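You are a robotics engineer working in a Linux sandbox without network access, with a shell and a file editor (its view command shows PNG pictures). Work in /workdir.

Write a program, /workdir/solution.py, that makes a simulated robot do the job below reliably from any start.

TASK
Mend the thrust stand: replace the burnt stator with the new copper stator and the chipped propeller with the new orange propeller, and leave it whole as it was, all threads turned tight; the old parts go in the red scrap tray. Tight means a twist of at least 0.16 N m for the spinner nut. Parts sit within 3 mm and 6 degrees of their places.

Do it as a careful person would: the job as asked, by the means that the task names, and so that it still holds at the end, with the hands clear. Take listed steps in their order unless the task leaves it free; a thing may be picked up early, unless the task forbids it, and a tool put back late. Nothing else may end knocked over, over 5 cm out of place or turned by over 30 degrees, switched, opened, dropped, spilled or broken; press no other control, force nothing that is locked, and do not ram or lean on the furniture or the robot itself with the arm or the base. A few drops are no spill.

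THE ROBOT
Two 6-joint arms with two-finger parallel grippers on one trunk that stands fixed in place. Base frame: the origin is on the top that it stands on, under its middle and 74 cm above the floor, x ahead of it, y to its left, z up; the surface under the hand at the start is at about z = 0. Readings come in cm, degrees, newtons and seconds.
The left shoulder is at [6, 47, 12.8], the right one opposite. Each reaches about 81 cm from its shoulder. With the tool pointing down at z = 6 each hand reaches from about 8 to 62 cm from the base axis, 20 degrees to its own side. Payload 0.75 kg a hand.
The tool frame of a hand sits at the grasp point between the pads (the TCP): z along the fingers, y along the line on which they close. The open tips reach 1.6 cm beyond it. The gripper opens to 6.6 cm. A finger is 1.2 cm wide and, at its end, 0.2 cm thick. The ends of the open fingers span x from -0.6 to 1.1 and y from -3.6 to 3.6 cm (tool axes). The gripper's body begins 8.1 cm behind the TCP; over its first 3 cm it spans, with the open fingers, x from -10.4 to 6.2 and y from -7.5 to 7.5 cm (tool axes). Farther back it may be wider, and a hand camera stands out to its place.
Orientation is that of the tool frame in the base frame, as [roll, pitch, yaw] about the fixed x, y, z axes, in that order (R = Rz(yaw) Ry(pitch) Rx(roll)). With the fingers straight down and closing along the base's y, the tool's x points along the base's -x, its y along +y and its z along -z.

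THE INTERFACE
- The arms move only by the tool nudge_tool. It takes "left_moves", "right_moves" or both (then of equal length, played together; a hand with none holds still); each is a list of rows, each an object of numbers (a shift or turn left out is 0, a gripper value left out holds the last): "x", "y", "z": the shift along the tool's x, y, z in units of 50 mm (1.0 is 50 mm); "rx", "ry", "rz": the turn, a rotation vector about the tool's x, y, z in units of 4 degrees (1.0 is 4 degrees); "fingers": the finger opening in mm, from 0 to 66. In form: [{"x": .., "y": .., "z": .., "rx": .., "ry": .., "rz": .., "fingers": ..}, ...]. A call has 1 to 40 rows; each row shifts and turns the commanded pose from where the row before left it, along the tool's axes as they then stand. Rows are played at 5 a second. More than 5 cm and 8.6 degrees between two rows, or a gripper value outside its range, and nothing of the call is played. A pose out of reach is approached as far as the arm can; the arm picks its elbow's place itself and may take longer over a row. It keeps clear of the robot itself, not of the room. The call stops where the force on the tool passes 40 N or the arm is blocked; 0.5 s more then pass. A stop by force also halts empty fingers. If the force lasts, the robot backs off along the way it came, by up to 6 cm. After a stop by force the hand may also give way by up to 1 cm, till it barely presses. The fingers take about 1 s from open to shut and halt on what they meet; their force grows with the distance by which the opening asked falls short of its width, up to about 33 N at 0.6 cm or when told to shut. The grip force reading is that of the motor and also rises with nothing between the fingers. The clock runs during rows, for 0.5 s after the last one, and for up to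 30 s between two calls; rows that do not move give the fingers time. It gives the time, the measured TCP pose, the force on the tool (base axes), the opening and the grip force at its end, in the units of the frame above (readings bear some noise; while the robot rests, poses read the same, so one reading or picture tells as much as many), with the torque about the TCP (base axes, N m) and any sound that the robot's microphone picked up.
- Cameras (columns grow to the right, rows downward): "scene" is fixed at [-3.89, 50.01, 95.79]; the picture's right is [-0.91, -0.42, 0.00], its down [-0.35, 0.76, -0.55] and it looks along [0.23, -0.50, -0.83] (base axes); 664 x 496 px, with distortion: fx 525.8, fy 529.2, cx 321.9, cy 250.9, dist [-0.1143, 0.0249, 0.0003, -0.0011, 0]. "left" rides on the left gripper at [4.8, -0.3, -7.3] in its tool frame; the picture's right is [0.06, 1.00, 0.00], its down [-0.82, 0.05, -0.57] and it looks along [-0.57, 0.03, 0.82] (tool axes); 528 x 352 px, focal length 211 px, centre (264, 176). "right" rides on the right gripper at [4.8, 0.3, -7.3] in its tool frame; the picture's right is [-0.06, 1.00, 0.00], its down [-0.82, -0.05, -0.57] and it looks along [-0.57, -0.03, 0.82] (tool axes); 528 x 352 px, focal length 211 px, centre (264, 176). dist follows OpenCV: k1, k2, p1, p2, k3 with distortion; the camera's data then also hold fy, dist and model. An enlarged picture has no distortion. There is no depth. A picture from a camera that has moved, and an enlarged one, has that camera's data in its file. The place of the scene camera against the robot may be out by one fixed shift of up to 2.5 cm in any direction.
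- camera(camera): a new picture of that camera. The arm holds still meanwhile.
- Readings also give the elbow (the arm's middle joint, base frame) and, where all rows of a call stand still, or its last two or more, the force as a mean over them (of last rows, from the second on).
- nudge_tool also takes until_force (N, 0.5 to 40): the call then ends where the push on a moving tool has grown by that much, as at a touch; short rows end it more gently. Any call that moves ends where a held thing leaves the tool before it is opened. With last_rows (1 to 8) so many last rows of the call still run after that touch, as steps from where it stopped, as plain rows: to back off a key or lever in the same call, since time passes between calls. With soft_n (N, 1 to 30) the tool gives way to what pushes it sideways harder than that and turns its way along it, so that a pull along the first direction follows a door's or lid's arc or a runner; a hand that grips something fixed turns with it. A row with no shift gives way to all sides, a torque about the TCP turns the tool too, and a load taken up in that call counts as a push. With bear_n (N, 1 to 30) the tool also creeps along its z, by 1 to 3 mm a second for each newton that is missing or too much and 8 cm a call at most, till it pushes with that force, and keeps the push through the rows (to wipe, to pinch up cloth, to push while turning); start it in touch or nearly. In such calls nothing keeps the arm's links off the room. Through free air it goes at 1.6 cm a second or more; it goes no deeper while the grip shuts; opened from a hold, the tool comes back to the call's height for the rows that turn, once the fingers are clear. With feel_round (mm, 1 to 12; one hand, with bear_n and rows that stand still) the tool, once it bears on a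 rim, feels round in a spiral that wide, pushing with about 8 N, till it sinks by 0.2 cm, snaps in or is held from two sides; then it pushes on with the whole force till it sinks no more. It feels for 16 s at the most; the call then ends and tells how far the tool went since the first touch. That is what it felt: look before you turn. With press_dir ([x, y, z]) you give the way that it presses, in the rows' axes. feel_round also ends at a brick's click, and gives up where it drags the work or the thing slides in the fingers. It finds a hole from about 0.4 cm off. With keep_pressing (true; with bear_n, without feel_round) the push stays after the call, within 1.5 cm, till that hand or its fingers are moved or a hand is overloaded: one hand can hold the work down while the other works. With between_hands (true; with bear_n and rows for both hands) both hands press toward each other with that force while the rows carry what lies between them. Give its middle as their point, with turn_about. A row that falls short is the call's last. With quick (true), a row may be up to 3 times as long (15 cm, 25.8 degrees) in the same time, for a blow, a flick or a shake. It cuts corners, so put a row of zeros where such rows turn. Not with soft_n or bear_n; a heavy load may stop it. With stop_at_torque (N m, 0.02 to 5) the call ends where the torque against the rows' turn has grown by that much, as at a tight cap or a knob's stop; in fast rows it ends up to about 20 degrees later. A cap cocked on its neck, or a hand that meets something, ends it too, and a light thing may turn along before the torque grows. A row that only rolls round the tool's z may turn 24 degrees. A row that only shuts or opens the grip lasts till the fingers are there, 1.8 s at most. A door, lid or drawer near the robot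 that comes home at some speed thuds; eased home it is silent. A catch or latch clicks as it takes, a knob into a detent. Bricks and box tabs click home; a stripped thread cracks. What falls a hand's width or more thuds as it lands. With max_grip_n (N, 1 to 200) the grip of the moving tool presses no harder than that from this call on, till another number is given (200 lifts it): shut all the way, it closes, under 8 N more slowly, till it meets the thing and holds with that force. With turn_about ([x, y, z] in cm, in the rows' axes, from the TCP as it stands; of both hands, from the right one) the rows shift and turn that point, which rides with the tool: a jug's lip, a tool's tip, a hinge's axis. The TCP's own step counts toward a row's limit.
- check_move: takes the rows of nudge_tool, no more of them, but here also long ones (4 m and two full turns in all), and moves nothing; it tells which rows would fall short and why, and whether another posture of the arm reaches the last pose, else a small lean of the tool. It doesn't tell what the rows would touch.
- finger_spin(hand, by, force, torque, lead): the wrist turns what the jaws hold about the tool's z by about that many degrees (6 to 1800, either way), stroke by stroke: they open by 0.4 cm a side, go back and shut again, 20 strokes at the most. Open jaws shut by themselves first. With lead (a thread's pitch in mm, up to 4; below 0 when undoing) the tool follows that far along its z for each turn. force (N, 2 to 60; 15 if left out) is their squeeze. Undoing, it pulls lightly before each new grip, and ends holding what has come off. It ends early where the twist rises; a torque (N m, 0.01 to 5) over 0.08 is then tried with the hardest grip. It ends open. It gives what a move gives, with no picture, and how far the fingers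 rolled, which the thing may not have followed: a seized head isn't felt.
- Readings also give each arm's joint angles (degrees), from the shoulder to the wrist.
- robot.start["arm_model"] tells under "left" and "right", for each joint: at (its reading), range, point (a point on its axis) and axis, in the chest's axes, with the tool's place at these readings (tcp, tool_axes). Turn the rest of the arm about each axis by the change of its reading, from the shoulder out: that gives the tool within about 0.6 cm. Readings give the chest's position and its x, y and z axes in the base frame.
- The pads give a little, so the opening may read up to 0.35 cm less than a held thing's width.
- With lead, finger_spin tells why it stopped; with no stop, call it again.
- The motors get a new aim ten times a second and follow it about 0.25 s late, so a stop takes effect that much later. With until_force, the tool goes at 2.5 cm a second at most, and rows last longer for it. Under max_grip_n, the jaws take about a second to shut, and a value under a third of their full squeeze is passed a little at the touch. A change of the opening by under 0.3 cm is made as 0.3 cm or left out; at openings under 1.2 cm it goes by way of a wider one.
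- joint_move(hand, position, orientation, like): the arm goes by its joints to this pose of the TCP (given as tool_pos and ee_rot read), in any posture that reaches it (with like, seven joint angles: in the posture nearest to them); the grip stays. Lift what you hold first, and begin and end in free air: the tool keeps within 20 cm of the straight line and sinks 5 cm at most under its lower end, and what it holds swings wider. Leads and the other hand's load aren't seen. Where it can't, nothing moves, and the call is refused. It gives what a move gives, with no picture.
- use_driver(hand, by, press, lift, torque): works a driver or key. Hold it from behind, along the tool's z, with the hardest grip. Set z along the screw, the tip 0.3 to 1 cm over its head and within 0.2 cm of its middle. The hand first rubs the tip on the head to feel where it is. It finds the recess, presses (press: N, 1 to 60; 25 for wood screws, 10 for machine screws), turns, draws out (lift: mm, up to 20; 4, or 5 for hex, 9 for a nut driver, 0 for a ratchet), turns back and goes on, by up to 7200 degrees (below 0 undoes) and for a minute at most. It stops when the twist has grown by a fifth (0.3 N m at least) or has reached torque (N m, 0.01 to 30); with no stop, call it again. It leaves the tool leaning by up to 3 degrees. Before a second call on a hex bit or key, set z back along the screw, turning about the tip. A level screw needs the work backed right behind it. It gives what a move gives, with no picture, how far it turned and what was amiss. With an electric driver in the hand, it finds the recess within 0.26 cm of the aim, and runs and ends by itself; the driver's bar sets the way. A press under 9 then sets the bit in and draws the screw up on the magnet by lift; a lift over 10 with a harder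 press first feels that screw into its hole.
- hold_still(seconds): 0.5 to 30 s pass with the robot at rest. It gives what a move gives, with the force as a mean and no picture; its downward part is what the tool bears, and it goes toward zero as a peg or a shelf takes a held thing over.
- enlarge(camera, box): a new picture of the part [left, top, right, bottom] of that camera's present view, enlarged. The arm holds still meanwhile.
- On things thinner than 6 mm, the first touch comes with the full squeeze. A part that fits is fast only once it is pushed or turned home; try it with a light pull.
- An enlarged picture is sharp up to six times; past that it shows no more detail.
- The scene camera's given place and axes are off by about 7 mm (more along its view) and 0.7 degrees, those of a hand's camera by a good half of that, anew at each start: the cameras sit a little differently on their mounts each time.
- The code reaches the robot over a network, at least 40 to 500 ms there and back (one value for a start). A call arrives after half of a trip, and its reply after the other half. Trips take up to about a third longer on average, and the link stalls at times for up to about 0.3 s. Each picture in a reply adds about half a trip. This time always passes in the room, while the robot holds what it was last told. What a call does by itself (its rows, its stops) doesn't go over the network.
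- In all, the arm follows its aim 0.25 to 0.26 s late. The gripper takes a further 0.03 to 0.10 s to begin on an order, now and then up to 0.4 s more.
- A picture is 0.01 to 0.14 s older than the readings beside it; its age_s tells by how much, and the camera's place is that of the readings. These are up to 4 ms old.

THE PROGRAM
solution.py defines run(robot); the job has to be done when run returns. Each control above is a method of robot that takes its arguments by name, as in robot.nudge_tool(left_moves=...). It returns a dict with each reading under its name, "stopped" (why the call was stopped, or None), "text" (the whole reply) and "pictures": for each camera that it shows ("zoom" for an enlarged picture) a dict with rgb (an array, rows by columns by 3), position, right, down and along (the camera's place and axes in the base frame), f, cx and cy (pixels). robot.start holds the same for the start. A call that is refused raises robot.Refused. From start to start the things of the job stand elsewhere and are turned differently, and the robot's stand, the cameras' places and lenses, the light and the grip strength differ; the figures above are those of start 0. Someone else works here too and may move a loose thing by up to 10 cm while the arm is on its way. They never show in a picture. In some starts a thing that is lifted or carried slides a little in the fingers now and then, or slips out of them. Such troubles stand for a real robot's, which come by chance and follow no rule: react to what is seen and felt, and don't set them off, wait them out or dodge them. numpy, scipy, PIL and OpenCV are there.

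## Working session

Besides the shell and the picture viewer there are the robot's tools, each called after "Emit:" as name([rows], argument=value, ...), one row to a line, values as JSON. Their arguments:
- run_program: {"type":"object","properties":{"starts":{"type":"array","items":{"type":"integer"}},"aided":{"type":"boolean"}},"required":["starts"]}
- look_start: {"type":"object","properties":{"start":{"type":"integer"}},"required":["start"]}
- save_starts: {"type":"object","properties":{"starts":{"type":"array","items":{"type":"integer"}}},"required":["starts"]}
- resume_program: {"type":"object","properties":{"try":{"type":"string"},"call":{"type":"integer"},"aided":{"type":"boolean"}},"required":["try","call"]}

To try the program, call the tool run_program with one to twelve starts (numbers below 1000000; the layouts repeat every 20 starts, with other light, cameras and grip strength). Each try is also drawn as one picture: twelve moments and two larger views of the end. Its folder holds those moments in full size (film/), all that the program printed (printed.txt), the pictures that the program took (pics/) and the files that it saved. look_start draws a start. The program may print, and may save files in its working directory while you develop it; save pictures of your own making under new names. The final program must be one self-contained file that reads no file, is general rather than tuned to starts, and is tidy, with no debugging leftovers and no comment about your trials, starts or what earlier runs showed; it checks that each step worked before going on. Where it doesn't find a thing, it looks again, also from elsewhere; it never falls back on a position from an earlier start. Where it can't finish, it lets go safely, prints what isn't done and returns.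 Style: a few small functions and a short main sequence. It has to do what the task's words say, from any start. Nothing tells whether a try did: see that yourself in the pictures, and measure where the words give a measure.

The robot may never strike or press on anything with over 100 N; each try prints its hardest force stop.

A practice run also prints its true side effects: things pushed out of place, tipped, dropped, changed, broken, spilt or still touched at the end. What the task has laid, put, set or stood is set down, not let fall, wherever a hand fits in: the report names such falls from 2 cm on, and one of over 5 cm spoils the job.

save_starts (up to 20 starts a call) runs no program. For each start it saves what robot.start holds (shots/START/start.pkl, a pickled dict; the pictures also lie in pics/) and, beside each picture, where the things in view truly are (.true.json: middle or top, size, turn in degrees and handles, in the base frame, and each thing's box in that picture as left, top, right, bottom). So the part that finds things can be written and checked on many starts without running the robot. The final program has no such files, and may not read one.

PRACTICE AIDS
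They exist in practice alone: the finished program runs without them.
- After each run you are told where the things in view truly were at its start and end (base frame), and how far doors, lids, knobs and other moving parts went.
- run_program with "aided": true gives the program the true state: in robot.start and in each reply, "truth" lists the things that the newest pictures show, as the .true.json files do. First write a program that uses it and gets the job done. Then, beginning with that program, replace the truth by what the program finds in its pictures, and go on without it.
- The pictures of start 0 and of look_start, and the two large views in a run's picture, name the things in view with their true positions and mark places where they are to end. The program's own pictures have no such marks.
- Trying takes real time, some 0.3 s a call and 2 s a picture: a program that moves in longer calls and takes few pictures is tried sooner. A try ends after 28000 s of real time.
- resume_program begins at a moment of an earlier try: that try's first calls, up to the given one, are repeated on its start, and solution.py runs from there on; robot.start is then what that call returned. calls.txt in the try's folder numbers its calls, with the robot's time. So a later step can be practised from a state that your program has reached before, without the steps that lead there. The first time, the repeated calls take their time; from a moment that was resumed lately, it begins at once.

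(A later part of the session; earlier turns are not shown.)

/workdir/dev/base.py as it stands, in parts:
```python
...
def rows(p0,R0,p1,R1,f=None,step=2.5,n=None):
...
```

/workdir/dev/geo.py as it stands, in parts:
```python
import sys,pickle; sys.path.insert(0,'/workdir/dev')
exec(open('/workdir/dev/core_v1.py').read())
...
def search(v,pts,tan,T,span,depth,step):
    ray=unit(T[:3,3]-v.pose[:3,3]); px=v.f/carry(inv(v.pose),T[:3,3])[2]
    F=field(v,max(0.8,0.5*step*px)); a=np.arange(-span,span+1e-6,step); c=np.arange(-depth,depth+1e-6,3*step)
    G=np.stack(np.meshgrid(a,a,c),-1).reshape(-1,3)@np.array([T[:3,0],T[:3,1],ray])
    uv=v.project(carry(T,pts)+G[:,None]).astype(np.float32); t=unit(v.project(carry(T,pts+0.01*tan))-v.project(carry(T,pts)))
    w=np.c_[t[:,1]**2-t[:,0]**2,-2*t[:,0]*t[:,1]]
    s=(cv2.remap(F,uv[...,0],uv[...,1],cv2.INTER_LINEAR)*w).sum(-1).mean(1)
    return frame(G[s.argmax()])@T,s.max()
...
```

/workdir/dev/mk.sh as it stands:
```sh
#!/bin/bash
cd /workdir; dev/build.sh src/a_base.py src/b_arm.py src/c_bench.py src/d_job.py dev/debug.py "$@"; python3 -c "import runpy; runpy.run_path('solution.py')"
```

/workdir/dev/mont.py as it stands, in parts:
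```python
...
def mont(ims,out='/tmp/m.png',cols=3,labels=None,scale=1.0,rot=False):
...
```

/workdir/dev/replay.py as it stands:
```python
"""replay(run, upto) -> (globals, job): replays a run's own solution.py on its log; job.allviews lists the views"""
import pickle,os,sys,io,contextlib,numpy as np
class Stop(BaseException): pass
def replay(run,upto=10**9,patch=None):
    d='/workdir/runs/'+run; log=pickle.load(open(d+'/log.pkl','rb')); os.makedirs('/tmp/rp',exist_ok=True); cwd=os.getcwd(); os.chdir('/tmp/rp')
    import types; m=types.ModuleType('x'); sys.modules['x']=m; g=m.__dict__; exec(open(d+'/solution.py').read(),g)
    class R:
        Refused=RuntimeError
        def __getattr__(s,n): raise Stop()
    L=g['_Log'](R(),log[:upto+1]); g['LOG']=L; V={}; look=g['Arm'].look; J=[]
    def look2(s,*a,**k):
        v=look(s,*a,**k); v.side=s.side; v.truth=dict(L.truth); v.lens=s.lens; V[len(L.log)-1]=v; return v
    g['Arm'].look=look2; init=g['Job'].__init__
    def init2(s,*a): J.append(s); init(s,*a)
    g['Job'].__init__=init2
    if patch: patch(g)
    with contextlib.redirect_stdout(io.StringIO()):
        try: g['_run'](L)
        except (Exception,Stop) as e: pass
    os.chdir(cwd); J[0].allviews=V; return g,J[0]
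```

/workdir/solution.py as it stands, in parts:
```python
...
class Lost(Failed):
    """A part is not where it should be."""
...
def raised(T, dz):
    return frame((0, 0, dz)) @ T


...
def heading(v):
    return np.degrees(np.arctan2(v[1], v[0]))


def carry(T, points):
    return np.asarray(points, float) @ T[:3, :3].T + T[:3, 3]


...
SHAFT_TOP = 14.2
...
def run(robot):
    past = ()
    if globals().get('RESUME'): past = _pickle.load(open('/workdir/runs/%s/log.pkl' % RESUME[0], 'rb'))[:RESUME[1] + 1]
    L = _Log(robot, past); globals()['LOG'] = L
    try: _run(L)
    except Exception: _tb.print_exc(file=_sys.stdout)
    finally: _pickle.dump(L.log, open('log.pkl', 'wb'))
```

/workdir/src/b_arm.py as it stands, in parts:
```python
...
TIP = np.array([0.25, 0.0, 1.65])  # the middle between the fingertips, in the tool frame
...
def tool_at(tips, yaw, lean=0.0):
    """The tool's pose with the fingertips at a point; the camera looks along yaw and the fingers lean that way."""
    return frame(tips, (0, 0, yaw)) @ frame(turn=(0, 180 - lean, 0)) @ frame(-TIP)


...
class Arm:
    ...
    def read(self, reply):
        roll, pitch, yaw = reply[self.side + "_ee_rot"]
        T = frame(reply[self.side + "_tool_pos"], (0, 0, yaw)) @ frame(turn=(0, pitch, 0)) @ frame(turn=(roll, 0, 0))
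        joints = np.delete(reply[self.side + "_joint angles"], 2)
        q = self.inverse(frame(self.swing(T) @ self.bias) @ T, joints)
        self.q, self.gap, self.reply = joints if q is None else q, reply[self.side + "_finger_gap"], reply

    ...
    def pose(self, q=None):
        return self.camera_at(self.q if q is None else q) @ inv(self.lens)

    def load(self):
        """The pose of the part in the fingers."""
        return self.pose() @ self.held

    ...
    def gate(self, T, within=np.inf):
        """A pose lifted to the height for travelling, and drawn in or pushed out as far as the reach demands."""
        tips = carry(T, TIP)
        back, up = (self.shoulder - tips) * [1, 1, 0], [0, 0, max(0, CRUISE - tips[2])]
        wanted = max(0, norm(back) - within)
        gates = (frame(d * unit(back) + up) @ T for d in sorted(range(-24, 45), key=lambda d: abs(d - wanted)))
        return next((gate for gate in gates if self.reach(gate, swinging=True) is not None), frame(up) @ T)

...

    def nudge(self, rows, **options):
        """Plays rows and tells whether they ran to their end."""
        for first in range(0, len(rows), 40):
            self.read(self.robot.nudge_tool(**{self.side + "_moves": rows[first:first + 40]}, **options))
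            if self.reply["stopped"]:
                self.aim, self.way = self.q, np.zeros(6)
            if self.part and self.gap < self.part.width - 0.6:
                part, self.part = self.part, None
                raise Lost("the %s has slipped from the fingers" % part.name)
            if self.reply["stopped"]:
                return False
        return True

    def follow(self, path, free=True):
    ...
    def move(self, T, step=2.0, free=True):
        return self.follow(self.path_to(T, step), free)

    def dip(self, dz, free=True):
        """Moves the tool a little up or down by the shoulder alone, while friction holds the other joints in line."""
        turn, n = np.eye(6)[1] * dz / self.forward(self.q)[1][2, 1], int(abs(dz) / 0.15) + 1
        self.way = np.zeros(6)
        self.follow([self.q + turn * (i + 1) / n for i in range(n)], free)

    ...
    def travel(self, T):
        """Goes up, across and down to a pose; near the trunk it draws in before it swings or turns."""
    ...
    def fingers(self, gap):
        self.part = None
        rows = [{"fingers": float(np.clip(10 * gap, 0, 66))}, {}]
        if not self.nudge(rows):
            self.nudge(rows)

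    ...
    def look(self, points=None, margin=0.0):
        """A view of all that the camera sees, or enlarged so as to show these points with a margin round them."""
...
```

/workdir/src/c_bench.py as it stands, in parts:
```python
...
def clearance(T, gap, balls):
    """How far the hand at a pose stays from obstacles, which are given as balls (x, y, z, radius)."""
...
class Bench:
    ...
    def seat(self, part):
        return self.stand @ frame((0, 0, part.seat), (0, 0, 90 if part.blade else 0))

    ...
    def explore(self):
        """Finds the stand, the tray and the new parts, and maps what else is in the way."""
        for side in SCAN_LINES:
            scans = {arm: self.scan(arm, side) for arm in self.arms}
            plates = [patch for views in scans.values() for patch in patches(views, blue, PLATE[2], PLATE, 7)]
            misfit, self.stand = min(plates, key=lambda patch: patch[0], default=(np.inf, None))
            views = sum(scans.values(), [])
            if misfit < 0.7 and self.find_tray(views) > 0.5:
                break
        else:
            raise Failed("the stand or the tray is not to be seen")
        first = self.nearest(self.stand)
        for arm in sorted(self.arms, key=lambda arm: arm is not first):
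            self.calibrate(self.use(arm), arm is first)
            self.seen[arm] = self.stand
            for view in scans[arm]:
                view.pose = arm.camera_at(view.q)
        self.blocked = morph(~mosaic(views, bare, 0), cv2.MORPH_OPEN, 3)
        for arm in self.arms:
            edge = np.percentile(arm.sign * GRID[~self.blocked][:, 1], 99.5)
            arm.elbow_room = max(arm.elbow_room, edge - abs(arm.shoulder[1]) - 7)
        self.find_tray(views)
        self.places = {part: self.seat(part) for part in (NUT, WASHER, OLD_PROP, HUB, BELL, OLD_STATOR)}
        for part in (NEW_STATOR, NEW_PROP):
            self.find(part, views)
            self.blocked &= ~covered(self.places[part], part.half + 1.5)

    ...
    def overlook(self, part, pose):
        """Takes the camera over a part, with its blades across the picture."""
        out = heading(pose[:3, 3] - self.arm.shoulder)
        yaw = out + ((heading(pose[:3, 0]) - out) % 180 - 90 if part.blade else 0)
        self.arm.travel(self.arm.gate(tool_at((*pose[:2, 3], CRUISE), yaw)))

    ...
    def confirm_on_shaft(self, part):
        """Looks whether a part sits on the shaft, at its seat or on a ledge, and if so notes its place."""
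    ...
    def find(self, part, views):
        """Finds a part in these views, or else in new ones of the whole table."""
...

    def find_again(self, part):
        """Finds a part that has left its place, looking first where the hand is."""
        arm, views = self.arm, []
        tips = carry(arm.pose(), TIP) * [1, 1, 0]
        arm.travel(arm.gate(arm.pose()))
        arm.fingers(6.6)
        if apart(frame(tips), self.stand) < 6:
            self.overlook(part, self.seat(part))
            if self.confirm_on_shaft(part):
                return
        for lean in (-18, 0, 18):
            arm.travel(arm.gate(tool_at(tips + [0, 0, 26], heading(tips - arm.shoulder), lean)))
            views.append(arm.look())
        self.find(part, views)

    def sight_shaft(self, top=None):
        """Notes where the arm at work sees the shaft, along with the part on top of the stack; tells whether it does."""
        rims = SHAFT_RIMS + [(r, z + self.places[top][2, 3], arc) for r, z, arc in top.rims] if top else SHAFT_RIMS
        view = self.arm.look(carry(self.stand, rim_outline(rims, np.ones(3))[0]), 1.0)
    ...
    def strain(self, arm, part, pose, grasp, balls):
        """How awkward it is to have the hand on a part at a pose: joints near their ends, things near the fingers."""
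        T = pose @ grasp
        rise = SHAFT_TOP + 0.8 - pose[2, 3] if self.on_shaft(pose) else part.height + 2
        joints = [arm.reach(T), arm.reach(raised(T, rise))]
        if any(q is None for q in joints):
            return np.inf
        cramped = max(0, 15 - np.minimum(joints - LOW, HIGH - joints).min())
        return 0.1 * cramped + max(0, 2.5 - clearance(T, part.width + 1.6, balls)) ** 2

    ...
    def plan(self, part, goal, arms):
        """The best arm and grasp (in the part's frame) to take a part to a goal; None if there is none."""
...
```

```bash
cd /workdir && cat > dev/edit.py <<'E'
import re
def swap(path,name,new):
    path='/workdir/src/'+path; src=open(path).read()
    m=re.search(r'^    def %s\(.*?(?=\n\n    (def|#|@) ?|\n\n\n|\Z)'%name,src,re.S|re.M); assert m,name
    tail=src[m.end():]
    open(path,'w').write(src[:m.start()]+new.strip('\n')+(tail if tail else '\n'))
def sub(path,old,new):
    path='/workdir/src/'+path; src=open(path).read(); assert src.count(old)==1,(src.count(old),old)
    open(path,'w').write(src.replace(old,new))
E
python3 - <<'E'
import sys; sys.path.insert(0,'/workdir/dev')
from edit import *
swap('b_arm.py','nudge','''
    def nudge(self, rows, **options):
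        """Plays rows and tells whether they ran to their end."""
        for first in range(0, len(rows), 40):
            self.read(self.robot.nudge_tool(**{self.side + "_moves": rows[first:first + 40]}, **options))
            if self.reply["stopped"]:
                self.aim, self.way = self.q, np.zeros(6)
                break
        if self.part and self.gap < self.part.width - 0.6:
            part, self.part = self.part, None
            raise Lost("the %s has slipped from the fingers" % part.name)
        return not self.reply["stopped"]
''')
swap('c_bench.py','find_again','''
    def find_again(self, part):
        """Finds a part that has left its place, looking first where the hand is."""
        arm, views = self.arm, []
        *tips, height = carry(arm.pose(), TIP)
        at_shaft = norm(tips - self.stand[:2, 3]) < 6
        arm.fingers(part.width + 1.6)
        arm.move(raised(arm.pose(), max(0, (SHAFT_TOP + 2 if at_shaft else 5) - height)), 1.0)
        if at_shaft:
            self.overlook(part, self.seat(part))
            if self.confirm_on_shaft(part):
                return
        arm.fingers(6.6)
        for lean in (-18, 0, 18):
            arm.travel(arm.gate(tool_at((*tips, 26), heading(tips - arm.shoulder[:2]), lean)))
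            views.append(arm.look())
        self.find(part, views)
''')
sub('c_bench.py','''        return 0.1 * cramped + max(0, 2.5 - clearance(T, part.width + 1.6, balls)) ** 2''','''        tight = max(0, 2.5 - clearance(T, part.width + 1.6, balls))
        return 0.1 * cramped + tight ** 2 + 0.01 * norm(pose[:3, 3] - arm.shoulder)''')
E
dev/mk.sh && cat > /tmp/t.py <<'E'
import sys,time; sys.path.insert(0,'/workdir/dev')
import pickle,types,os,numpy as np,io,contextlib
class Stop(BaseException): pass
for run in ('012_start0','012_start4'):
    log=pickle.load(open('/workdir/runs/%s/log.pkl'%run,'rb')); os.makedirs('/tmp/rp',exist_ok=True); os.chdir('/tmp/rp')
    m=types.ModuleType('x'); sys.modules['x']=m; g=m.__dict__; exec(open('/workdir/solution.py').read(),g)
    class R:
        Refused=RuntimeError
        def __getattr__(s,n): raise Stop()
    n=[int(l.split()[0]) for l in open('/workdir/runs/%s/out.txt'%run) if '> unscrew' in l][0]
    L=g['_Log'](R(),log[:n+1]); g['LOG']=L; job=g['Job'](L); t=time.time()
    try:
        job.explore()
    except (Stop,Exception) as e: print(repr(e))
    print(time.time()-t); t=time.time()
    for p in ('WASHER','OLD_PROP','BELL','OLD_STATOR'):
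        p=g[p]; job.plan(p,(job.tray_spot if 'OLD' in p.name or p.name[:3] in('chi','bur') else job.free_spot)(p),job.arms)
    print(time.time()-t)
    os.system("cut -c1-200 out.txt | sed 's/  */ /g'")
E
python3 /tmp/t.py
```

```text
 0 > explore t=0.0
 5 find_fingers -> True 
 23 find_fingers -> False 
 29 find_fingers -> True 
 39 find_tray [12] -> 0.997 <[ 35.50 23.50 0.00] 0.0 t0.0> truth [38.4, 26.3, 1.5] -89.0
 56 calibrate right True -> None <[31.20 -8.30 0.00] -1.0 t0.0> views 8 err [-0.00 0.31 0.10 -1.07 -2.70 -0.05 0.00 0.00 -0.20 0.09 0.13 -0.08 -0.05 -0.06 -0.08]
 75 calibrate left False -> None <[31.20 -8.30 0.00] -1.0 t0.0> views 8 err [ 2.43 0.02 0.64 -4.81 1.53 -1.98 2.69 -0.14 -0.15 0.13 0.01 0.02 0.14 -0.37 -0.24]
 75 find_tray [12] -> 1.000 <[ 39.00 25.50 0.00] 0.0 t0.0> truth [38.4, 26.3, 1.5] -89.0
 75 > find new copper stator [12] t=
 75 sightings new copper stator [12] -> (<[ 16.38 -18.88 0.00] -45.0 t0.0>) 
 79 sightings new copper stator (view) -> (<[ 16.25 -18.50 0.00] -90.0 t0.0>) 
 80 inspect new copper stator <[ 16.25 -18.50 0.00] -90.0 t0.0> 1.600 -> <[ 16.18 -18.79 -0.06] -87.4 t0.0> score 0.59 truth [ 15.00 -18.60 0.00] yaw 33.0 tilt 0
 80 > find new orange propeller [12] t=
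 80 sightings new orange propeller [12] -> (<[ 33.81 -30.04 0.00] 56.3 t0.0>, <[ 59.50 -15.00 0.00] -90.0 t0.0>) 
 83 sightings new orange propeller (view) -> (<[ 34.07 -30.05 0.00] 55.2 t0.0>) 
 85 inspect new orange propeller <[ 34.07 -30.05 0.00] 55.2 t0.0> 1.600 -> <[ 33.96 -29.99 -0.17] 54.9 t0.0> score 0.65 truth [ 32.90 -29.70 0.05] yaw -126.0 tilt 0
 85 free_spot red prop washer -> <[17.00 -9.50 0.00] 0.0 t0.0> 
 85 plan red prop washer <[17.00 -9.50 0.00] 0.0 t0.0> (left, right) -> (right, <[ 0.00 0.25 1.85] 90.0 t0.0>) 
 85 plan chipped propeller <[ 36.00 25.50 0.40] 90.0 t0.0> (left, right) -> (left, <[ 0.33 -0.00 2.17] 180.0 t20.0>) 
 85 free_spot motor bell -> <[17.00 -9.50 0.00] 0.0 t0.0> 
 85 plan motor bell <[17.00 -9.50 0.00] 0.0 t0.0> (left, right) -> (right, <[ 0.00 0.25 3.25] 90.0 t0.0>) 
 85 plan burnt stator <[ 41.50 25.50 0.40] 90.0 t0.0> (left, right) -> (left, <[ 0.00 0.33 2.82] -90.0 t20.0>) 
 0 > explore t=0.0
 6 find_fingers -> True 
 24 find_fingers -> True 
 36 find_tray [12] -> 0.988 <[ 17.50 22.50 0.00] 0.0 t0.0> truth [17.4, 22.1, 1.5] -79.0
 76 calibrate right True -> None <[10.52 -8.28 0.00] 0.4 t0.0> views 8 err [-0.00 0.47 0.06 -3.31 0.35 -0.80 0.00 -0.00 0.27 0.17 0.12 -0.09 0.25 0.12 0.03]
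 111 calibrate left False -> None <[10.52 -8.28 0.00] 0.4 t0.0> views 8 err [-0.64 -0.07 0.18 1.30 -0.89 1.84 0.02 -0.30 -0.04 0.01 0.07 -0.10 -0.01 -0.15 -0.13]
 111 find_tray [12] -> 0.993 <[ 17.50 21.50 0.00] 10.0 t0.0> truth [17.4, 22.1, 1.5] -79.0
 111 > find new copper stator [12] t=
 111 sightings new copper stator [12] -> (<[ 22.80 -26.10 0.00] -18.4 t0.0>) 
 117 sightings new copper stator (view) -> (<[ 22.25 -26.50 0.00] -90.0 t0.0>) 
 118 inspect new copper stator <[ 22.25 -26.50 0.00] -90.0 t0.0> 1.600 -> <[ 22.29 -26.43 0.04] -83.8 t0.0> score 0.56 truth [ 22.10 -26.00 0.00] yaw 6.0 tilt 0
 118 > find new orange propeller [12] t=
 118 sightings new orange propeller [12] -> (<[ -7.28 -16.83 0.00] -21.3 t0.0>, <[ 36.25 -22.00 0.00] -90.0 t0.0>) 
 123 sightings new orange propeller (view) -> (<[ -7.23 -16.69 0.00] -20.2 t0.0>) 
 125 inspect new orange propeller <[ -7.23 -16.69 0.00] -20.2 t0.0> 1.600 -> <[ -7.27 -16.62 -0.01] -19.7 t0.0> score 0.64 truth [ -7.60 -16.70 0.05] yaw 159.0 tilt 0
 125 free_spot red prop washer -> <[24.50 -8.50 0.00] 0.0 t0.0> 
 125 plan red prop washer <[24.50 -8.50 0.00] 0.0 t0.0> (left, right) -> (right, <[ 0.00 0.25 1.85] 90.0 t0.0>) 
 125 plan chipped propeller <[ 14.55 20.98 0.40] 100.0 t0.0> (left, right) -> (left, <[ 0.04 -0.00 2.11] 180.0 t10.0>) 
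 125 free_spot motor bell -> <[24.50 -8.50 0.00] 0.0 t0.0> 
 125 plan motor bell <[24.50 -8.50 0.00] 0.0 t0.0> (left, right) -> (right, <[ 0.00 0.25 3.25] 90.0 t0.0>) 
 125 plan burnt stator <[ 19.96 21.93 0.40] 100.0 t0.0> (left, right) -> (right, <[ 0.87 -0.00 2.77] 180.0 t40.0>) 
18.335267066955566
2.7766261100769043
15.702711343765259
4.124848127365112
```

```bash
cd /workdir && nproc
```

```text
2
```

Emit:
run_program(starts=[100,101,102,103,104,105,106,107,108,109,110,111], aided=true)

```text
start 100: the program ran to its end; ended at 410 s after 219 calls; force stops 0; side effects: none; picture: runs/016_start100/film.png
truly, at the start (base frame, cm): new copper stator middle [15.0, -18.6, 1.2], turned 33.0 degrees; motor bell middle [30.0, -8.0, 8.5], turned -90.0 degrees; knurled drive hub middle [30.0, -8.0, 10.7], turned -90.0 degrees; new orange propeller middle [32.9, -29.7, 0.6], turned -126.0 degrees; red prop washer middle [30.0, -8.0, 12.8], turned -90.0 degrees; spinner nut middle [30.0, -8.0, 14.9], turned -90.0 degrees; burnt stator middle [30.0, -8.0, 7.8], turned -90.0 degrees; chipped propeller middle [30.0, -8.0, 11.9], turned -90.0 degrees; red scrap tray top [38.4, 26.3, 0.4], turned -89.0 degrees; red scrap tray middle [38.4, 26.3, 1.5], turned -89.0 degrees; thrust stand leaflet middle [60.5, -1.8, 13.3], turned -87.0 degrees
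truly, at the end (base frame, cm): new copper stator middle [15.0, -18.6, 1.2], turned 33.0 degrees; motor bell middle [30.0, -8.0, 8.5], turned -90.0 degrees; knurled drive hub middle [30.0, -8.0, 10.7], turned -90.0 degrees; new orange propeller middle [32.9, -29.7, 0.6], turned -126.0 degrees; red prop washer middle [30.0, -8.0, 12.8], turned -90.0 degrees; spinner nut middle [30.0, -8.0, 14.9], turned -90.0 degrees; burnt stator middle [30.0, -8.0, 7.8], turned -90.0 degrees; chipped propeller middle [30.0, -8.0, 11.9], turned -90.0 degrees; red scrap tray top [38.4, 26.3, 0.4], turned -89.0 degrees; red scrap tray middle [38.4, 26.3, 1.5], turned -89.0 degrees
Looking again: the fingers have missed the spinner nut
Looking again: the fingers have missed the spinner nut
Looking again: the fingers have missed the spinner nut
Looking again: the fingers have missed the spinner nut
Looking again: the fingers have missed the spinner nut
Looking again: the fingers have missed the spinner nut
Looking again: the fingers have missed the spinner nut
Looking again: the fingers have missed the spinner nut
Stopped: the spinner nut cannot be brought to its place
Not done: put aside the spinner nut; put aside the red prop washer; scrap the chipped propeller; put aside the knurled drive hub; put aside the motor bell; scrap the burnt stator; mount the new copper stator; mount the motor bell; mount the knurled drive hub; mount the new orange propeller; mount the red prop washer; mount the spinner nut

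start 101: the program ran to its end; ended at 1430 s after 750 calls; force stops 0; side effects: none; picture: runs/016_start101/film.png
truly, at the start (base frame, cm): new copper stator middle [41.4, -34.5, 1.2], turned -23.0 degrees; motor bell middle [35.0, -3.0, 8.5], turned -90.0 degrees; knurled drive hub middle [35.0, -3.0, 10.7], turned -90.0 degrees; new orange propeller middle [16.7, -20.3, 0.6], turned -155.0 degrees; spinner nut middle [35.0, -3.0, 14.9], turned -90.0 degrees; burnt stator middle [35.0, -3.0, 7.8], turned -90.0 degrees; chipped propeller middle [35.0, -3.0, 11.9], turned -90.0 degrees; red scrap tray top [30.3, 27.8, 0.4], turned -89.0 degrees; red scrap tray middle [30.3, 27.8, 1.5], turned -89.0 degrees
truly, at the end (base frame, cm): new copper stator middle [35.0, -3.0, 7.8], turned 0.0 degrees; motor bell middle [35.0, -3.0, 8.5], turned 30.0 degrees; knurled drive hub middle [35.0, -3.0, 10.7], turned -90.0 degrees; new orange propeller middle [35.0, -2.9, 11.9], turned -91.0 degrees; red prop washer middle [35.0, -3.0, 12.8], turned -90.0 degrees; spinner nut middle [35.0, -3.0, 14.9], turned -147.0 degrees; burnt stator middle [27.8, 27.7, 1.6], turned 0.0 degrees; chipped propeller middle [33.2, 27.3, 1.0], turned -90.0 degrees; red scrap tray top [30.3, 27.8, 0.4], turned -89.0 degrees; red scrap tray middle [30.3, 27.8, 1.5], turned -89.0 degrees; thrust stand leaflet middle [67.7, -14.5, 13.3], turned -85.0 degrees
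   [call 328 nudge_tool stopped: stopped in row 5 (right hand): the held thing left the tool; the commanded pose is now the measured one]
Looking again: the new copper stator has slipped from the fingers
Looking again: the motor bell has been moved
   [call 739 nudge_tool stopped: stopped in row 14 (right hand): the torque grew by the amount asked; the commanded pose is now the measured one]
   [call 746 nudge_tool stopped: stopped in row 6 (right hand): the torque grew by the amount asked; the commanded pose is now the measured one]
The thrust stand is mended.

start 102: the program ran to its end; ended at 1047 s after 606 calls; force stops 0; side effects: none; picture: runs/016_start102/film.png
truly, at the start (base frame, cm): new copper stator middle [24.6, -16.4, 1.2], turned -163.0 degrees; motor bell middle [25.0, 2.0, 8.5], turned -90.0 degrees; knurled drive hub middle [25.0, 2.0, 10.7], turned -90.0 degrees; new orange propeller middle [27.2, -30.2, 0.6], turned 174.0 degrees; red prop washer middle [25.0, 2.0, 12.8], turned -90.0 degrees; spinner nut middle [25.0, 2.0, 14.9], turned -90.0 degrees; burnt stator middle [25.0, 2.0, 7.8], turned -90.0 degrees; chipped propeller middle [25.0, 2.0, 11.9], turned -90.0 degrees; red scrap tray top [30.5, 29.5, 0.4], turned -91.0 degrees; red scrap tray middle [30.5, 29.5, 1.5], turned -91.0 degrees; thrust stand leaflet middle [54.7, -8.5, 13.3], turned -88.0 degrees
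truly, at the end (base frame, cm): new copper stator middle [25.0, 2.0, 7.8], turned -60.0 degrees; motor bell middle [25.1, 2.0, 8.5], turned -90.0 degrees; knurled drive hub middle [25.0, 2.0, 10.7], turned -90.0 degrees; new orange propeller middle [25.0, 2.0, 11.9], turned -91.0 degrees; red prop washer middle [25.0, 2.0, 12.8], turned -97.0 degrees; spinner nut middle [25.0, 2.0, 14.9], turned 176.0 degrees; burnt stator middle [33.0, 29.1, 1.6], turned 0.0 degrees; chipped propeller middle [27.1, 29.0, 1.0], turned -90.0 degrees; red scrap tray top [30.5, 29.5, 0.4], turned -91.0 degrees; red scrap tray middle [30.5, 29.5, 1.5], turned -91.0 degrees; thrust stand leaflet middle [54.7, -8.5, 13.3], turned -88.0 degrees
   [call 590 nudge_tool stopped: stopped in row 11 (left hand): the torque grew by the amount asked; the commanded pose is now the measured one]
   [call 602 nudge_tool stopped: stopped in row 3 (left hand): the torque grew by the amount asked; the commanded pose is now the measured one]
The thrust stand is mended.

start 103: the program ran to its end; ended at 1253 s after 601 calls; force stops 0; side effects: none; picture: runs/016_start103/film.png
truly, at the start (base frame, cm): new copper stator middle [25.1, -29.7, 1.2], turned 38.0 degrees; motor bell middle [30.0, 2.0, 8.5], turned -90.0 degrees; knurled drive hub middle [30.0, 2.0, 10.7], turned -90.0 degrees; new orange propeller middle [31.2, -11.7, 0.6], turned -170.0 degrees; red prop washer middle [30.0, 2.0, 12.8], turned -90.0 degrees; spinner nut middle [30.0, 2.0, 14.9], turned -90.0 degrees; burnt stator middle [30.0, 2.0, 7.8], turned -90.0 degrees; chipped propeller middle [30.0, 2.0, 11.9], turned -90.0 degrees; red scrap tray top [45.2, 29.6, 0.4], turned -110.0 degrees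; thrust stand leaflet middle [58.0, -13.1, 13.3], turned -84.0 degrees; red scrap tray middle [45.2, 29.6, 1.5], turned -110.0 degrees
truly, at the end (base frame, cm): new copper stator middle [30.0, 2.0, 7.8], turned 90.0 degrees; motor bell middle [30.0, 2.0, 8.5], turned -90.0 degrees; knurled drive hub middle [30.0, 2.0, 10.7], turned -90.0 degrees; new orange propeller middle [29.9, 2.0, 11.9], turned -91.0 degrees; red prop washer middle [30.0, 2.0, 12.8], turned -90.0 degrees; spinner nut middle [30.0, 2.0, 14.9], turned 152.0 degrees; burnt stator middle [47.6, 28.8, 1.6], turned -20.0 degrees; chipped propeller middle [41.7, 29.3, 1.0], turned -109.0 degrees; red scrap tray top [45.2, 29.6, 0.4], turned -110.0 degrees; red scrap tray middle [45.2, 29.6, 1.5], turned -110.0 degrees; thrust stand leaflet middle [58.0, -13.1, 13.3], turned -84.0 degrees
Looking again: the new orange propeller has been moved
   [call 590 nudge_tool stopped: stopped in row 39 (left hand): the torque grew by the amount asked; the commanded pose is now the measured one]
   [call 597 nudge_tool stopped: stopped in row 3 (left hand): the torque grew by the amount asked; the commanded pose is now the measured one]
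The thrust stand is mended.

start 104: the program ran to its end; ended at 955 s after 561 calls; force stops 0; side effects: none; picture: runs/016_start104/film.png
truly, at the start (base frame, cm): new copper stator middle [22.1, -26.0, 1.2], turned 6.0 degrees; motor bell middle [10.0, -8.0, 8.5], turned -90.0 degrees; knurled drive hub middle [10.0, -8.0, 10.7], turned -90.0 degrees; new orange propeller middle [-7.6, -16.7, 0.6], turned 159.0 degrees; red prop washer middle [10.0, -8.0, 12.8], turned -90.0 degrees; spinner nut middle [10.0, -8.0, 14.9], turned -90.0 degrees; chipped propeller middle [10.0, -8.0, 11.9], turned -90.0 degrees; red scrap tray top [17.4, 22.1, 0.4], turned -79.0 degrees; thrust stand leaflet middle [40.9, -7.1, 13.3], turned -91.0 degrees; red scrap tray middle [17.4, 22.1, 1.5], turned -79.0 degrees
truly, at the end (base frame, cm): new copper stator middle [10.0, -8.0, 7.8], turned 30.0 degrees; motor bell middle [28.2, -35.3, 1.7], turned -89.0 degrees; knurled drive hub middle [-7.9, -25.8, 0.6], turned -88.0 degrees; new orange propeller middle [-7.6, -16.7, 0.6], turned 159.0 degrees; red prop washer middle [24.4, -16.5, 0.4], turned 0.0 degrees; spinner nut middle [24.4, -7.7, 1.7], turned 77.0 degrees; burnt stator middle [20.1, 22.2, 1.6], turned 11.0 degrees; chipped propeller middle [14.1, 21.1, 1.0], turned -80.0 degrees; red scrap tray top [17.4, 22.1, 0.4], turned -79.0 degrees; red scrap tray middle [17.4, 22.1, 1.5], turned -79.0 degrees; thrust stand leaflet middle [48.8, -3.2, 13.3], turned -86.0 degrees
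Looking again: the new copper stator has been moved
Looking again: the new copper stator has not stayed on the shaft
Stopped: the new copper stator is not to be found
Not done: mount the new copper stator; mount the motor bell; mount the knurled drive hub; mount the new orange propeller; mount the red prop washer; mount the spinner nut

start 105: the program ran to its end; ended at 972 s after 579 calls; force stops 0; side effects: none; picture: runs/016_start105/film.png
truly, at the start (base frame, cm): new copper stator middle [16.3, -36.5, 1.2], turned -48.0 degrees; motor bell middle [30.0, -8.0, 8.5], turned -90.0 degrees; knurled drive hub middle [30.0, -8.0, 10.7], turned -90.0 degrees; new orange propeller middle [29.2, -25.9, 0.6], turned 162.0 degrees; red prop washer middle [30.0, -8.0, 12.8], turned -90.0 degrees; spinner nut middle [30.0, -8.0, 14.9], turned -90.0 degrees; burnt stator middle [30.0, -8.0, 7.8], turned -90.0 degrees; chipped propeller middle [30.0, -8.0, 11.9], turned -90.0 degrees; red scrap tray top [36.0, 22.4, 0.4], turned -90.0 degrees; thrust stand leaflet middle [58.0, -9.7, 13.3], turned -96.0 degrees; red scrap tray middle [36.0, 22.4, 1.5], turned -90.0 degrees
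truly, at the end (base frame, cm): new copper stator middle [30.0, -8.0, 7.8], turned -60.0 degrees; motor bell middle [30.0, -7.9, 8.5], turned -89.0 degrees; knurled drive hub middle [30.1, -8.0, 10.7], turned -92.0 degrees; new orange propeller middle [30.0, -8.0, 11.9], turned -91.0 degrees; red prop washer middle [30.0, -8.0, 12.8], turned -91.0 degrees; spinner nut middle [30.0, -8.0, 14.9], turned -67.0 degrees; burnt stator middle [38.6, 22.4, 1.6], turned 1.0 degrees; chipped propeller middle [32.9, 22.2, 1.0], turned -89.0 degrees; red scrap tray top [36.0, 22.4, 0.4], turned -90.0 degrees; red scrap tray middle [36.0, 22.4, 1.5], turned -90.0 degrees; thrust stand leaflet middle [58.0, -9.7, 13.3], turned -96.0 degrees
Looking again: the new copper stator has been moved
   [call 566 nudge_tool stopped: stopped in row 24 (right hand): the torque grew by the amount asked; the commanded pose is now the measured one]
   [call 575 nudge_tool stopped: stopped in row 3 (right hand): the torque grew by the amount asked; the commanded pose is now the measured one]
The thrust stand is mended.

start 106: the program ran to its end; ended at 878 s after 526 calls; force stops 0; side effects: none; picture: runs/016_start106/film.png
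truly, at the start (base frame, cm): new copper stator middle [48.3, -30.6, 1.2], turned 60.0 degrees; motor bell middle [30.0, 2.0, 8.5], turned -90.0 degrees; knurled drive hub middle [30.0, 2.0, 10.7], turned -90.0 degrees; new orange propeller middle [41.8, -8.7, 0.6], turned 69.0 degrees; red prop washer middle [30.0, 2.0, 12.8], turned -90.0 degrees; spinner nut middle [30.0, 2.0, 14.9], turned -90.0 degrees; burnt stator middle [30.0, 2.0, 7.8], turned -90.0 degrees; chipped propeller middle [30.0, 2.0, 11.9], turned -90.0 degrees; red scrap tray top [31.5, 33.8, 0.4], turned -110.0 degrees; red scrap tray middle [31.5, 33.8, 1.5], turned -110.0 degrees; thrust stand leaflet middle [62.6, -2.8, 13.3], turned -91.0 degrees
truly, at the end (base frame, cm): new copper stator middle [30.0, 2.1, 7.8], turned 150.0 degrees; motor bell middle [30.0, 1.9, 8.5], turned -90.0 degrees; knurled drive hub middle [44.8, 28.7, 0.6], turned -94.0 degrees; new orange propeller middle [41.8, -8.7, 0.6], turned 69.0 degrees; red prop washer middle [15.6, 14.6, 0.4], turned -92.0 degrees; spinner nut middle [15.4, 5.7, 1.7], turned -43.0 degrees; burnt stator middle [29.1, 34.3, 1.6], turned -19.0 degrees; chipped propeller middle [33.8, 32.8, 1.0], turned -111.0 degrees; red scrap tray top [31.5, 33.8, 0.4], turned -110.0 degrees; red scrap tray middle [31.5, 33.8, 1.5], turned -110.0 degrees
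Looking again: the knurled drive hub has been moved
Stopped: the knurled drive hub is not to be found
Not done: mount the knurled drive hub; mount the new orange propeller; mount the red prop washer; mount the spinner nut

start 107: the program ran to its end; ended at 924 s after 581 calls; force stops 0; side effects: none; picture: runs/016_start107/film.png
truly, at the start (base frame, cm): new copper stator middle [14.3, -24.5, 1.2], turned 68.0 degrees; motor bell middle [35.0, -8.0, 8.5], turned -90.0 degrees; knurled drive hub middle [35.0, -8.0, 10.7], turned -90.0 degrees; new orange propeller middle [44.9, -20.8, 0.6], turned 80.0 degrees; red prop washer middle [35.0, -8.0, 12.8], turned -90.0 degrees; spinner nut middle [35.0, -8.0, 14.9], turned -90.0 degrees; burnt stator middle [35.0, -8.0, 7.8], turned -90.0 degrees; chipped propeller middle [35.0, -8.0, 11.9], turned -90.0 degrees; red scrap tray top [35.3, 26.2, 0.4], turned -89.0 degrees; red scrap tray middle [35.3, 26.2, 1.5], turned -89.0 degrees
truly, at the end (base frame, cm): new copper stator middle [35.0, -8.0, 7.8], turned 120.0 degrees; motor bell middle [34.9, -8.0, 8.5], turned -89.0 degrees; knurled drive hub middle [35.0, -8.1, 10.7], turned -90.0 degrees; new orange propeller middle [35.0, -8.0, 11.9], turned 90.0 degrees; red prop washer middle [35.0, -8.1, 12.8], turned -78.0 degrees; spinner nut middle [35.0, -8.0, 14.9], turned -5.0 degrees; burnt stator middle [33.2, 26.2, 1.6], turned 2.0 degrees; chipped propeller middle [38.0, 25.8, 1.0], turned -92.0 degrees; red scrap tray top [35.3, 26.2, 0.4], turned -89.0 degrees; red scrap tray middle [35.3, 26.2, 1.5], turned -89.0 degrees
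Looking again: the new orange propeller has not stayed on the shaft
   [call 568 nudge_tool stopped: stopped in row 38 (right hand): the torque grew by the amount asked; the commanded pose is now the measured one]
   [call 577 nudge_tool stopped: stopped in row 3 (right hand): the torque grew by the amount asked; the commanded pose is now the measured one]
The thrust stand is mended.

start 108: the program ran to its end; ended at 1109 s after 527 calls; force stops 0; side effects: none; picture: runs/016_start108/film.png
truly, at the start (base frame, cm): new copper stator middle [45.2, -15.8, 1.2], turned 98.0 degrees; motor bell middle [35.0, -3.0, 8.5], turned -90.0 degrees; knurled drive hub middle [35.0, -3.0, 10.7], turned -90.0 degrees; new orange propeller middle [24.5, -28.1, 0.6], turned 124.0 degrees; red prop washer middle [35.0, -3.0, 12.8], turned -90.0 degrees; spinner nut middle [35.0, -3.0, 14.9], turned -90.0 degrees; burnt stator middle [35.0, -3.0, 7.8], turned -90.0 degrees; chipped propeller middle [35.0, -3.0, 11.9], turned -90.0 degrees; red scrap tray top [27.5, 25.0, 0.4], turned -70.0 degrees; red scrap tray middle [27.5, 25.0, 1.5], turned -70.0 degrees; thrust stand leaflet middle [65.0, -4.5, 13.3], turned -84.0 degrees
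truly, at the end (base frame, cm): new copper stator middle [35.1, -3.0, 7.8], turned 90.0 degrees; motor bell middle [35.1, -3.0, 8.5], turned -89.0 degrees; knurled drive hub middle [35.0, -3.0, 10.7], turned -88.0 degrees; new orange propeller middle [35.0, -3.0, 11.9], turned -90.0 degrees; red prop washer middle [35.0, -3.0, 12.8], turned -68.0 degrees; spinner nut middle [35.0, -3.0, 14.9], turned 83.0 degrees; burnt stator middle [29.8, 25.6, 1.6], turned 21.0 degrees; chipped propeller middle [24.6, 23.7, 1.0], turned -71.0 degrees; red scrap tray top [27.5, 25.0, 0.4], turned -70.0 degrees; red scrap tray middle [27.5, 25.0, 1.5], turned -70.0 degrees
   [call 515 nudge_tool stopped: stopped in row 39 (right hand): the torque grew by the amount asked; the commanded pose is now the measured one]
   [call 523 nudge_tool stopped: stopped in row 5 (right hand): the torque grew by the amount asked; the commanded pose is now the measured one]
The thrust stand is mended.

start 109: the program ran to its end; ended at 995 s after 535 calls; force stops 0; side effects: none; picture: runs/016_start109/film.png
truly, at the start (base frame, cm): new copper stator middle [29.5, -27.5, 1.2], turned -164.0 degrees; motor bell middle [30.0, -8.0, 8.5], turned -90.0 degrees; knurled drive hub middle [30.0, -8.0, 10.7], turned -90.0 degrees; new orange propeller middle [40.7, -47.4, 0.6], turned -25.0 degrees; red prop washer middle [30.0, -8.0, 12.8], turned -90.0 degrees; spinner nut middle [30.0, -8.0, 14.9], turned -90.0 degrees; burnt stator middle [30.0, -8.0, 7.8], turned -90.0 degrees; chipped propeller middle [30.0, -8.0, 11.9], turned -90.0 degrees; red scrap tray top [33.7, 27.4, 0.4], turned -85.0 degrees; thrust stand leaflet middle [51.4, -16.7, 13.3], turned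 -102.0 degrees; red scrap tray middle [33.7, 27.4, 1.5], turned -85.0 degrees
truly, at the end (base frame, cm): new copper stator middle [30.0, -8.0, 7.8], turned -60.0 degrees; motor bell middle [30.0, -8.0, 8.5], turned -90.0 degrees; knurled drive hub middle [30.0, -8.0, 10.7], turned -93.0 degrees; new orange propeller middle [30.0, -8.0, 11.9], turned 88.0 degrees; red prop washer middle [30.0, -8.0, 12.8], turned -92.0 degrees; spinner nut middle [30.0, -8.0, 14.9], turned 54.0 degrees; burnt stator middle [36.9, 26.8, 1.6], turned -1.0 degrees; chipped propeller middle [31.3, 27.1, 1.0], turned -91.0 degrees; red scrap tray top [33.7, 27.4, 0.4], turned -85.0 degrees; red scrap tray middle [33.7, 27.4, 1.5], turned -85.0 degrees; thrust stand leaflet middle [51.4, -16.7, 13.3], turned -102.0 degrees
   [call 525 nudge_tool stopped: stopped in row 36 (right hand): the torque grew by the amount asked; the commanded pose is now the measured one]
   [call 531 nudge_tool stopped: stopped in row 3 (right hand): the torque grew by the amount asked; the commanded pose is now the measured one]
The thrust stand is mended.

start 110: the program ran to its end; ended at 871 s after 516 calls; force stops 0; side effects: none; picture: runs/016_start110/film.png
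truly, at the start (base frame, cm): new copper stator middle [15.7, -11.7, 1.2], turned -22.0 degrees; motor bell middle [30.0, -8.0, 8.5], turned -90.0 degrees; knurled drive hub middle [30.0, -8.0, 10.7], turned -90.0 degrees; new orange propeller middle [40.4, -37.2, 0.6], turned 168.0 degrees; red prop washer middle [30.0, -8.0, 12.8], turned -90.0 degrees; spinner nut middle [30.0, -8.0, 14.9], turned -90.0 degrees; burnt stator middle [30.0, -8.0, 7.8], turned -90.0 degrees; chipped propeller middle [30.0, -8.0, 11.9], turned -90.0 degrees; red scrap tray top [26.4, 26.2, 0.4], turned -91.0 degrees; red scrap tray middle [26.4, 26.2, 1.5], turned -91.0 degrees; thrust stand leaflet middle [63.4, -3.7, 13.3], turned -89.0 degrees
truly, at the end (base frame, cm): new copper stator middle [30.0, -8.0, 7.8], turned -30.0 degrees; motor bell middle [30.1, -8.0, 8.5], turned -90.0 degrees; knurled drive hub middle [30.0, -8.0, 10.7], turned -89.0 degrees; new orange propeller middle [30.0, -8.0, 11.9], turned -91.0 degrees; red prop washer middle [30.0, -8.0, 12.8], turned -91.0 degrees; spinner nut middle [30.0, -8.0, 14.9], turned -36.0 degrees; burnt stator middle [24.4, 26.7, 1.6], turned 1.0 degrees; chipped propeller middle [29.6, 26.2, 1.0], turned -90.0 degrees; red scrap tray middle [26.4, 26.2, 1.5], turned -91.0 degrees
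   [call 499 nudge_tool stopped: stopped in row 36 (right hand): the torque grew by the amount asked; the commanded pose is now the measured one]
   [call 512 nudge_tool stopped: stopped in row 3 (right hand): the torque grew by the amount asked; the commanded pose is now the measured one]
The thrust stand is mended.

start 111: the program ran to its end; ended at 1039 s after 590 calls; force stops 0; side effects: none; picture: runs/016_start111/film.png
truly, at the start (base frame, cm): new copper stator middle [17.3, -23.6, 1.2], turned 103.0 degrees; motor bell middle [30.0, 2.0, 8.5], turned -90.0 degrees; knurled drive hub middle [30.0, 2.0, 10.7], turned -90.0 degrees; new orange propeller middle [12.3, 3.1, 0.6], turned -74.0 degrees; red prop washer middle [30.0, 2.0, 12.8], turned -90.0 degrees; spinner nut middle [30.0, 2.0, 14.9], turned -90.0 degrees; burnt stator middle [30.0, 2.0, 7.8], turned -90.0 degrees; chipped propeller middle [30.0, 2.0, 11.9], turned -90.0 degrees; red scrap tray top [43.6, 34.5, 0.4], turned -109.0 degrees; thrust stand leaflet middle [57.7, -5.3, 13.3], turned -92.0 degrees; red scrap tray middle [43.6, 34.5, 1.5], turned -109.0 degrees
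truly, at the end (base frame, cm): new copper stator middle [30.0, 1.9, 7.8], turned -180.0 degrees; motor bell middle [29.9, 2.0, 8.5], turned -89.0 degrees; knurled drive hub middle [29.9, 2.0, 10.7], turned -89.0 degrees; new orange propeller middle [30.0, 2.0, 11.9], turned 89.0 degrees; red prop washer middle [29.9, 2.0, 12.8], turned -90.0 degrees; spinner nut middle [30.0, 2.0, 14.9], turned 60.0 degrees; burnt stator middle [45.9, 33.2, 1.6], turned -19.0 degrees; chipped propeller middle [40.6, 35.0, 1.0], turned -108.0 degrees; red scrap tray top [43.6, 34.5, 0.4], turned -109.0 degrees; red scrap tray middle [43.6, 34.5, 1.5], turned -109.0 degrees
   [call 576 nudge_tool stopped: stopped in row 38 (left hand): the torque grew by the amount asked; the commanded pose is now the measured one]
   [call 586 nudge_tool stopped: stopped in row 3 (left hand): the torque grew by the amount asked; the commanded pose is now the measured one]
The thrust stand is mended.
```

```bash
cd /workdir
cat > dev/o.sh <<'E'
#!/bin/bash
# o.sh RUN FROM TO [width]
awk -v a=$2 -v b=$3 '$1>=a && $1<=b' /workdir/runs/$1/out.txt | sed 's/  */ /g; s/\[ /[/g; s/ t0.0>/>/g' | cut -c1-${4:-170}
E
chmod +x dev/o.sh; dev/o.sh 016_start100 0 135 | head -40; echo; grep -n "slide_on\|find_again" runs/016_start104/out.txt | cut -c1-100
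```

```text
 0 > explore t=0.0
 5 find_fingers -> True 
 22 find_fingers -> True 
 34 find_tray [12] -> 0.997 <[35.50 23.50 0.00] 0.0> truth [38.4, 26.3, 1.5] -89.0
 61 calibrate right True -> None <[31.13 -8.01 0.00] -0.3> views 8 err [0.00 -0.05 0.09 -1.15 -2.82 -6.37 0.00 0.00 -0.33 0.11 -2.80 3.88 -9.64 -5.06 -0.50]
 79 calibrate left False -> None <[31.13 -8.01 0.00] -0.3> views 8 err [1.83 0.29 0.73 -4.95 1.23 -1.90 1.94 -0.01 0.11 0.07 0.02 -0.00 0.22 -0.31 -0.18]
 79 find_tray [12] -> 1.000 <[39.00 26.00 0.00] 0.0> truth [38.4, 26.3, 1.5] -89.0
 79 > find new copper stator [12] t=
 79 sightings new copper stator [12] -> (<[16.30 -19.15 0.00] 18.4>) 
 83 sightings new copper stator (view) -> (<[16.13 -18.38 0.00] -45.0>, <[59.25 -11.50 0.00] 0.0>) 
 84 inspect new copper stator <[16.13 -18.38 0.00] -45.0> 1.600 -> <[16.06 -18.51 -0.29] -56.5> score 0.57 truth [15.00 -18.60 0.00] yaw 33.0 tilt 0
 84 > find new orange propeller [12] t=
 84 sightings new orange propeller [12] -> (<[33.76 -29.57 0.00] 53.1>, <[59.13 -16.44 0.00] 84.3>) 
 87 sightings new orange propeller (view) -> (<[33.98 -29.90 0.00] 56.3>) 
 89 inspect new orange propeller <[33.98 -29.90 0.00] 56.3> 1.600 -> <[33.84 -29.87 -0.51] 55.3> score 0.64 truth [32.90 -29.70 0.05] yaw -126.0 tilt 0
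 89 > put_aside spinner nut t=
 89 > unscrew t=
 94 roll 150 -> True q6 150.1 at <[31.03 -7.98 14.36] -89.2 t0.4> gap 4.19 F [3.7, 6.1, 1.9] M 0.02
 95 inspect spinner nut <[31.13 -8.01 13.20] -0.3> 0.600 0.600 -> <[31.13 -8.06 13.14] -0.3> score 0.57 truth [30.00 -8.00 13.20] yaw -90.0 tilt 0
 96 settle <[31.13 -8.16 15.24] -92.8> 0.250 0.100 -> None miss [-0.02 -0.08 0.10] tilt 0.5 F [4.3, 7.5, 3.0]
 98 ! shut_on Lost('the fingers have missed the spinner nut')
 98 ! unscrew Lost('the fingers have missed the spinner nut')
 98 > find_again spinner nut t=185.6
 103 inspect spinner nut <[31.13 -8.01 13.20] -0.3> 0.500 -> <[31.04 -8.27 13.59] -0.3> score 0.49 truth [30.00 -8.00 13.20] yaw -90.0 tilt 0
 103 confirm_on_shaft spinner nut -> True 
 103 > unscrew t=
 109 roll 150 -> True q6 150.6 at <[31.25 -7.95 13.82] -89.7 t0.6> gap 4.15 F [-2.5, -3.6, -0.4] M -0.04
 110 inspect spinner nut <[31.13 -8.01 13.20] -0.3> 0.600 0.600 -> <[31.14 -7.92 13.48] -0.3> score 0.58 truth [30.00 -8.00 13.20] yaw -90.0 tilt 0
 114 settle <[31.13 -8.02 15.58] -92.7> 0.250 0.100 -> None miss [-0.01 -0.01 -0.14] tilt 0.3 F [6.8, 8.7, 1.7]
 116 ! shut_on Lost('the fingers have missed the spinner nut')
 116 ! unscrew Lost('the fingers have missed the spinner nut')
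 116 > find_again spinner nut t=217.0
 121 inspect spinner nut <[31.13 -8.01 13.20] -0.3> 0.500 -> <[31.04 -8.30 13.71] -0.3> score 0.50 truth [30.00 -8.00 13.20] yaw -90.0 tilt 0
 121 confirm_on_shaft spinner nut -> True 
 121 > unscrew t=
 127 roll 150 -> True q6 150.4 at <[31.17 -7.89 14.09] -89.5 t0.5> gap 4.15 F [-0.7, -0.3, 2.5] M -0.04
 128 inspect spinner nut <[31.13 -8.01 13.20] -0.3> 0.600 0.600 -> <[31.13 -8.06 13.16] -0.3> score 0.59 truth [30.00 -8.00 13.20] yaw -90.0 tilt 0
 130 settle <[31.13 -8.16 15.26] -92.8> 0.250 0.100 -> None miss [-0.06 -0.04 -0.04] tilt 0.4 F [1.3, 2.5, -1.3]
 132 ! shut_on Lost('the fingers have missed the spinner nut')
 132 ! unscrew Lost('the fingers have missed the spinner nut')

141: 337    > find_again new copper stator t=
152: 364    > slide_on seat t=
162: 383      ! slide_on Lost('the new copper stator has not stayed on the shaft')
163: 383    > find_again new copper stator t=
203: 560      ! find_again Failed('the new copper stator is not to be found')
```

```bash
cd /workdir && cat > /tmp/t.py <<'E'
import sys; sys.path.insert(0,'/workdir/dev')
from replay import *; from mont import mont
import glob
from PIL import Image, ImageDraw
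ims=[];labs=[]
for s in range(100,112):
    g,j=replay('016_start%d'%s,40)
    for a in j.arms:
        d=g['inv'](a.mount)@a.lens
        print(s,a.side,d[:3,3].round(2),g['turn_of'](d).round(2),end=' | ')
    print()
    if s==100:
        for k,v in j.allviews.items():
            if k in (3,4,20,21,22): ims.append(v.rgb.astype(np.uint8)); labs.append(k)
mont(ims,labels=labs,cols=2)
E
python3 /tmp/t.py
```

```text
100 left [-0.25 -0.24 -0.71] [ 0.32  0.48 -0.02] | 100 right [-0.10  3.59 -3.38] [ 9.33  2.22  5.32] | 
101 left [ 0.02  0.14  0.38] [ 0.05  0.16 -0.23] | 101 right [ 0.21  0.06 -0.01] [-0.11 -0.33 -0.04] | 
102 left [ 0.45  0.06 -0.17] [ 0.01  0.08  0.14] | 102 right [ 0.10 -0.35 -0.33] [-0.03  0.05  0.18] | 
103 left [ 0.28 -0.14  0.07] [ 0.10  0.99  0.26] | 103 right [-0.32 -0.63  0.21] [ 0.42 -0.35  0.12] | 
104 left [ 0.15 -0.20 -0.54] [ 0.04  0.64  0.58] | 104 right [ 0.20 -0.24  0.16] [ 0.02 -0.83  0.26] | 
105 left [-0.29 -0.11 -0.07] [ 0.09  0.52 -0.21] | 105 right [ 0.26  0.11  0.38] [ 0.11 -0.21 -0.15] | 
106 left [ 0.20 -0.11 -0.18] [ 0.03  0.06  0.23] | 106 right [-0.21  0.07  0.35] [-0.02 -0.10 -0.01] | 
107 left [-0.20  0.36  0.06] [-0.16  0.10  0.02] | 107 right [ 0.04 -0.12  0.78] [-0.07 -0.78  0.32] | 
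108 left [ 0.14  0.32  0.27] [ 0.04  0.43 -0.16] | 108 right [ 0.39 -0.12 -0.76] [-0.04 -0.26 -0.51] | 
109 left [-0.05 -0.18 -0.03] [ 0.44  0.04  0.25] | 109 right [ 0.52  0.19  0.12] [ 0.02 -0.28  0.24] | 
110 left [-0.04  0.19  0.52] [-0.16  0.20  0.24] | 110 right [ 0.06 -0.32 -0.21] [-0.02 -0.46  0.01] | 
111 left [ 0.10  0.37  0.14] [-0.95  0.42  0.32] | 111 right [-0.42  0.28  0.57] [ 0.06 -0.77  0.47] | 
```

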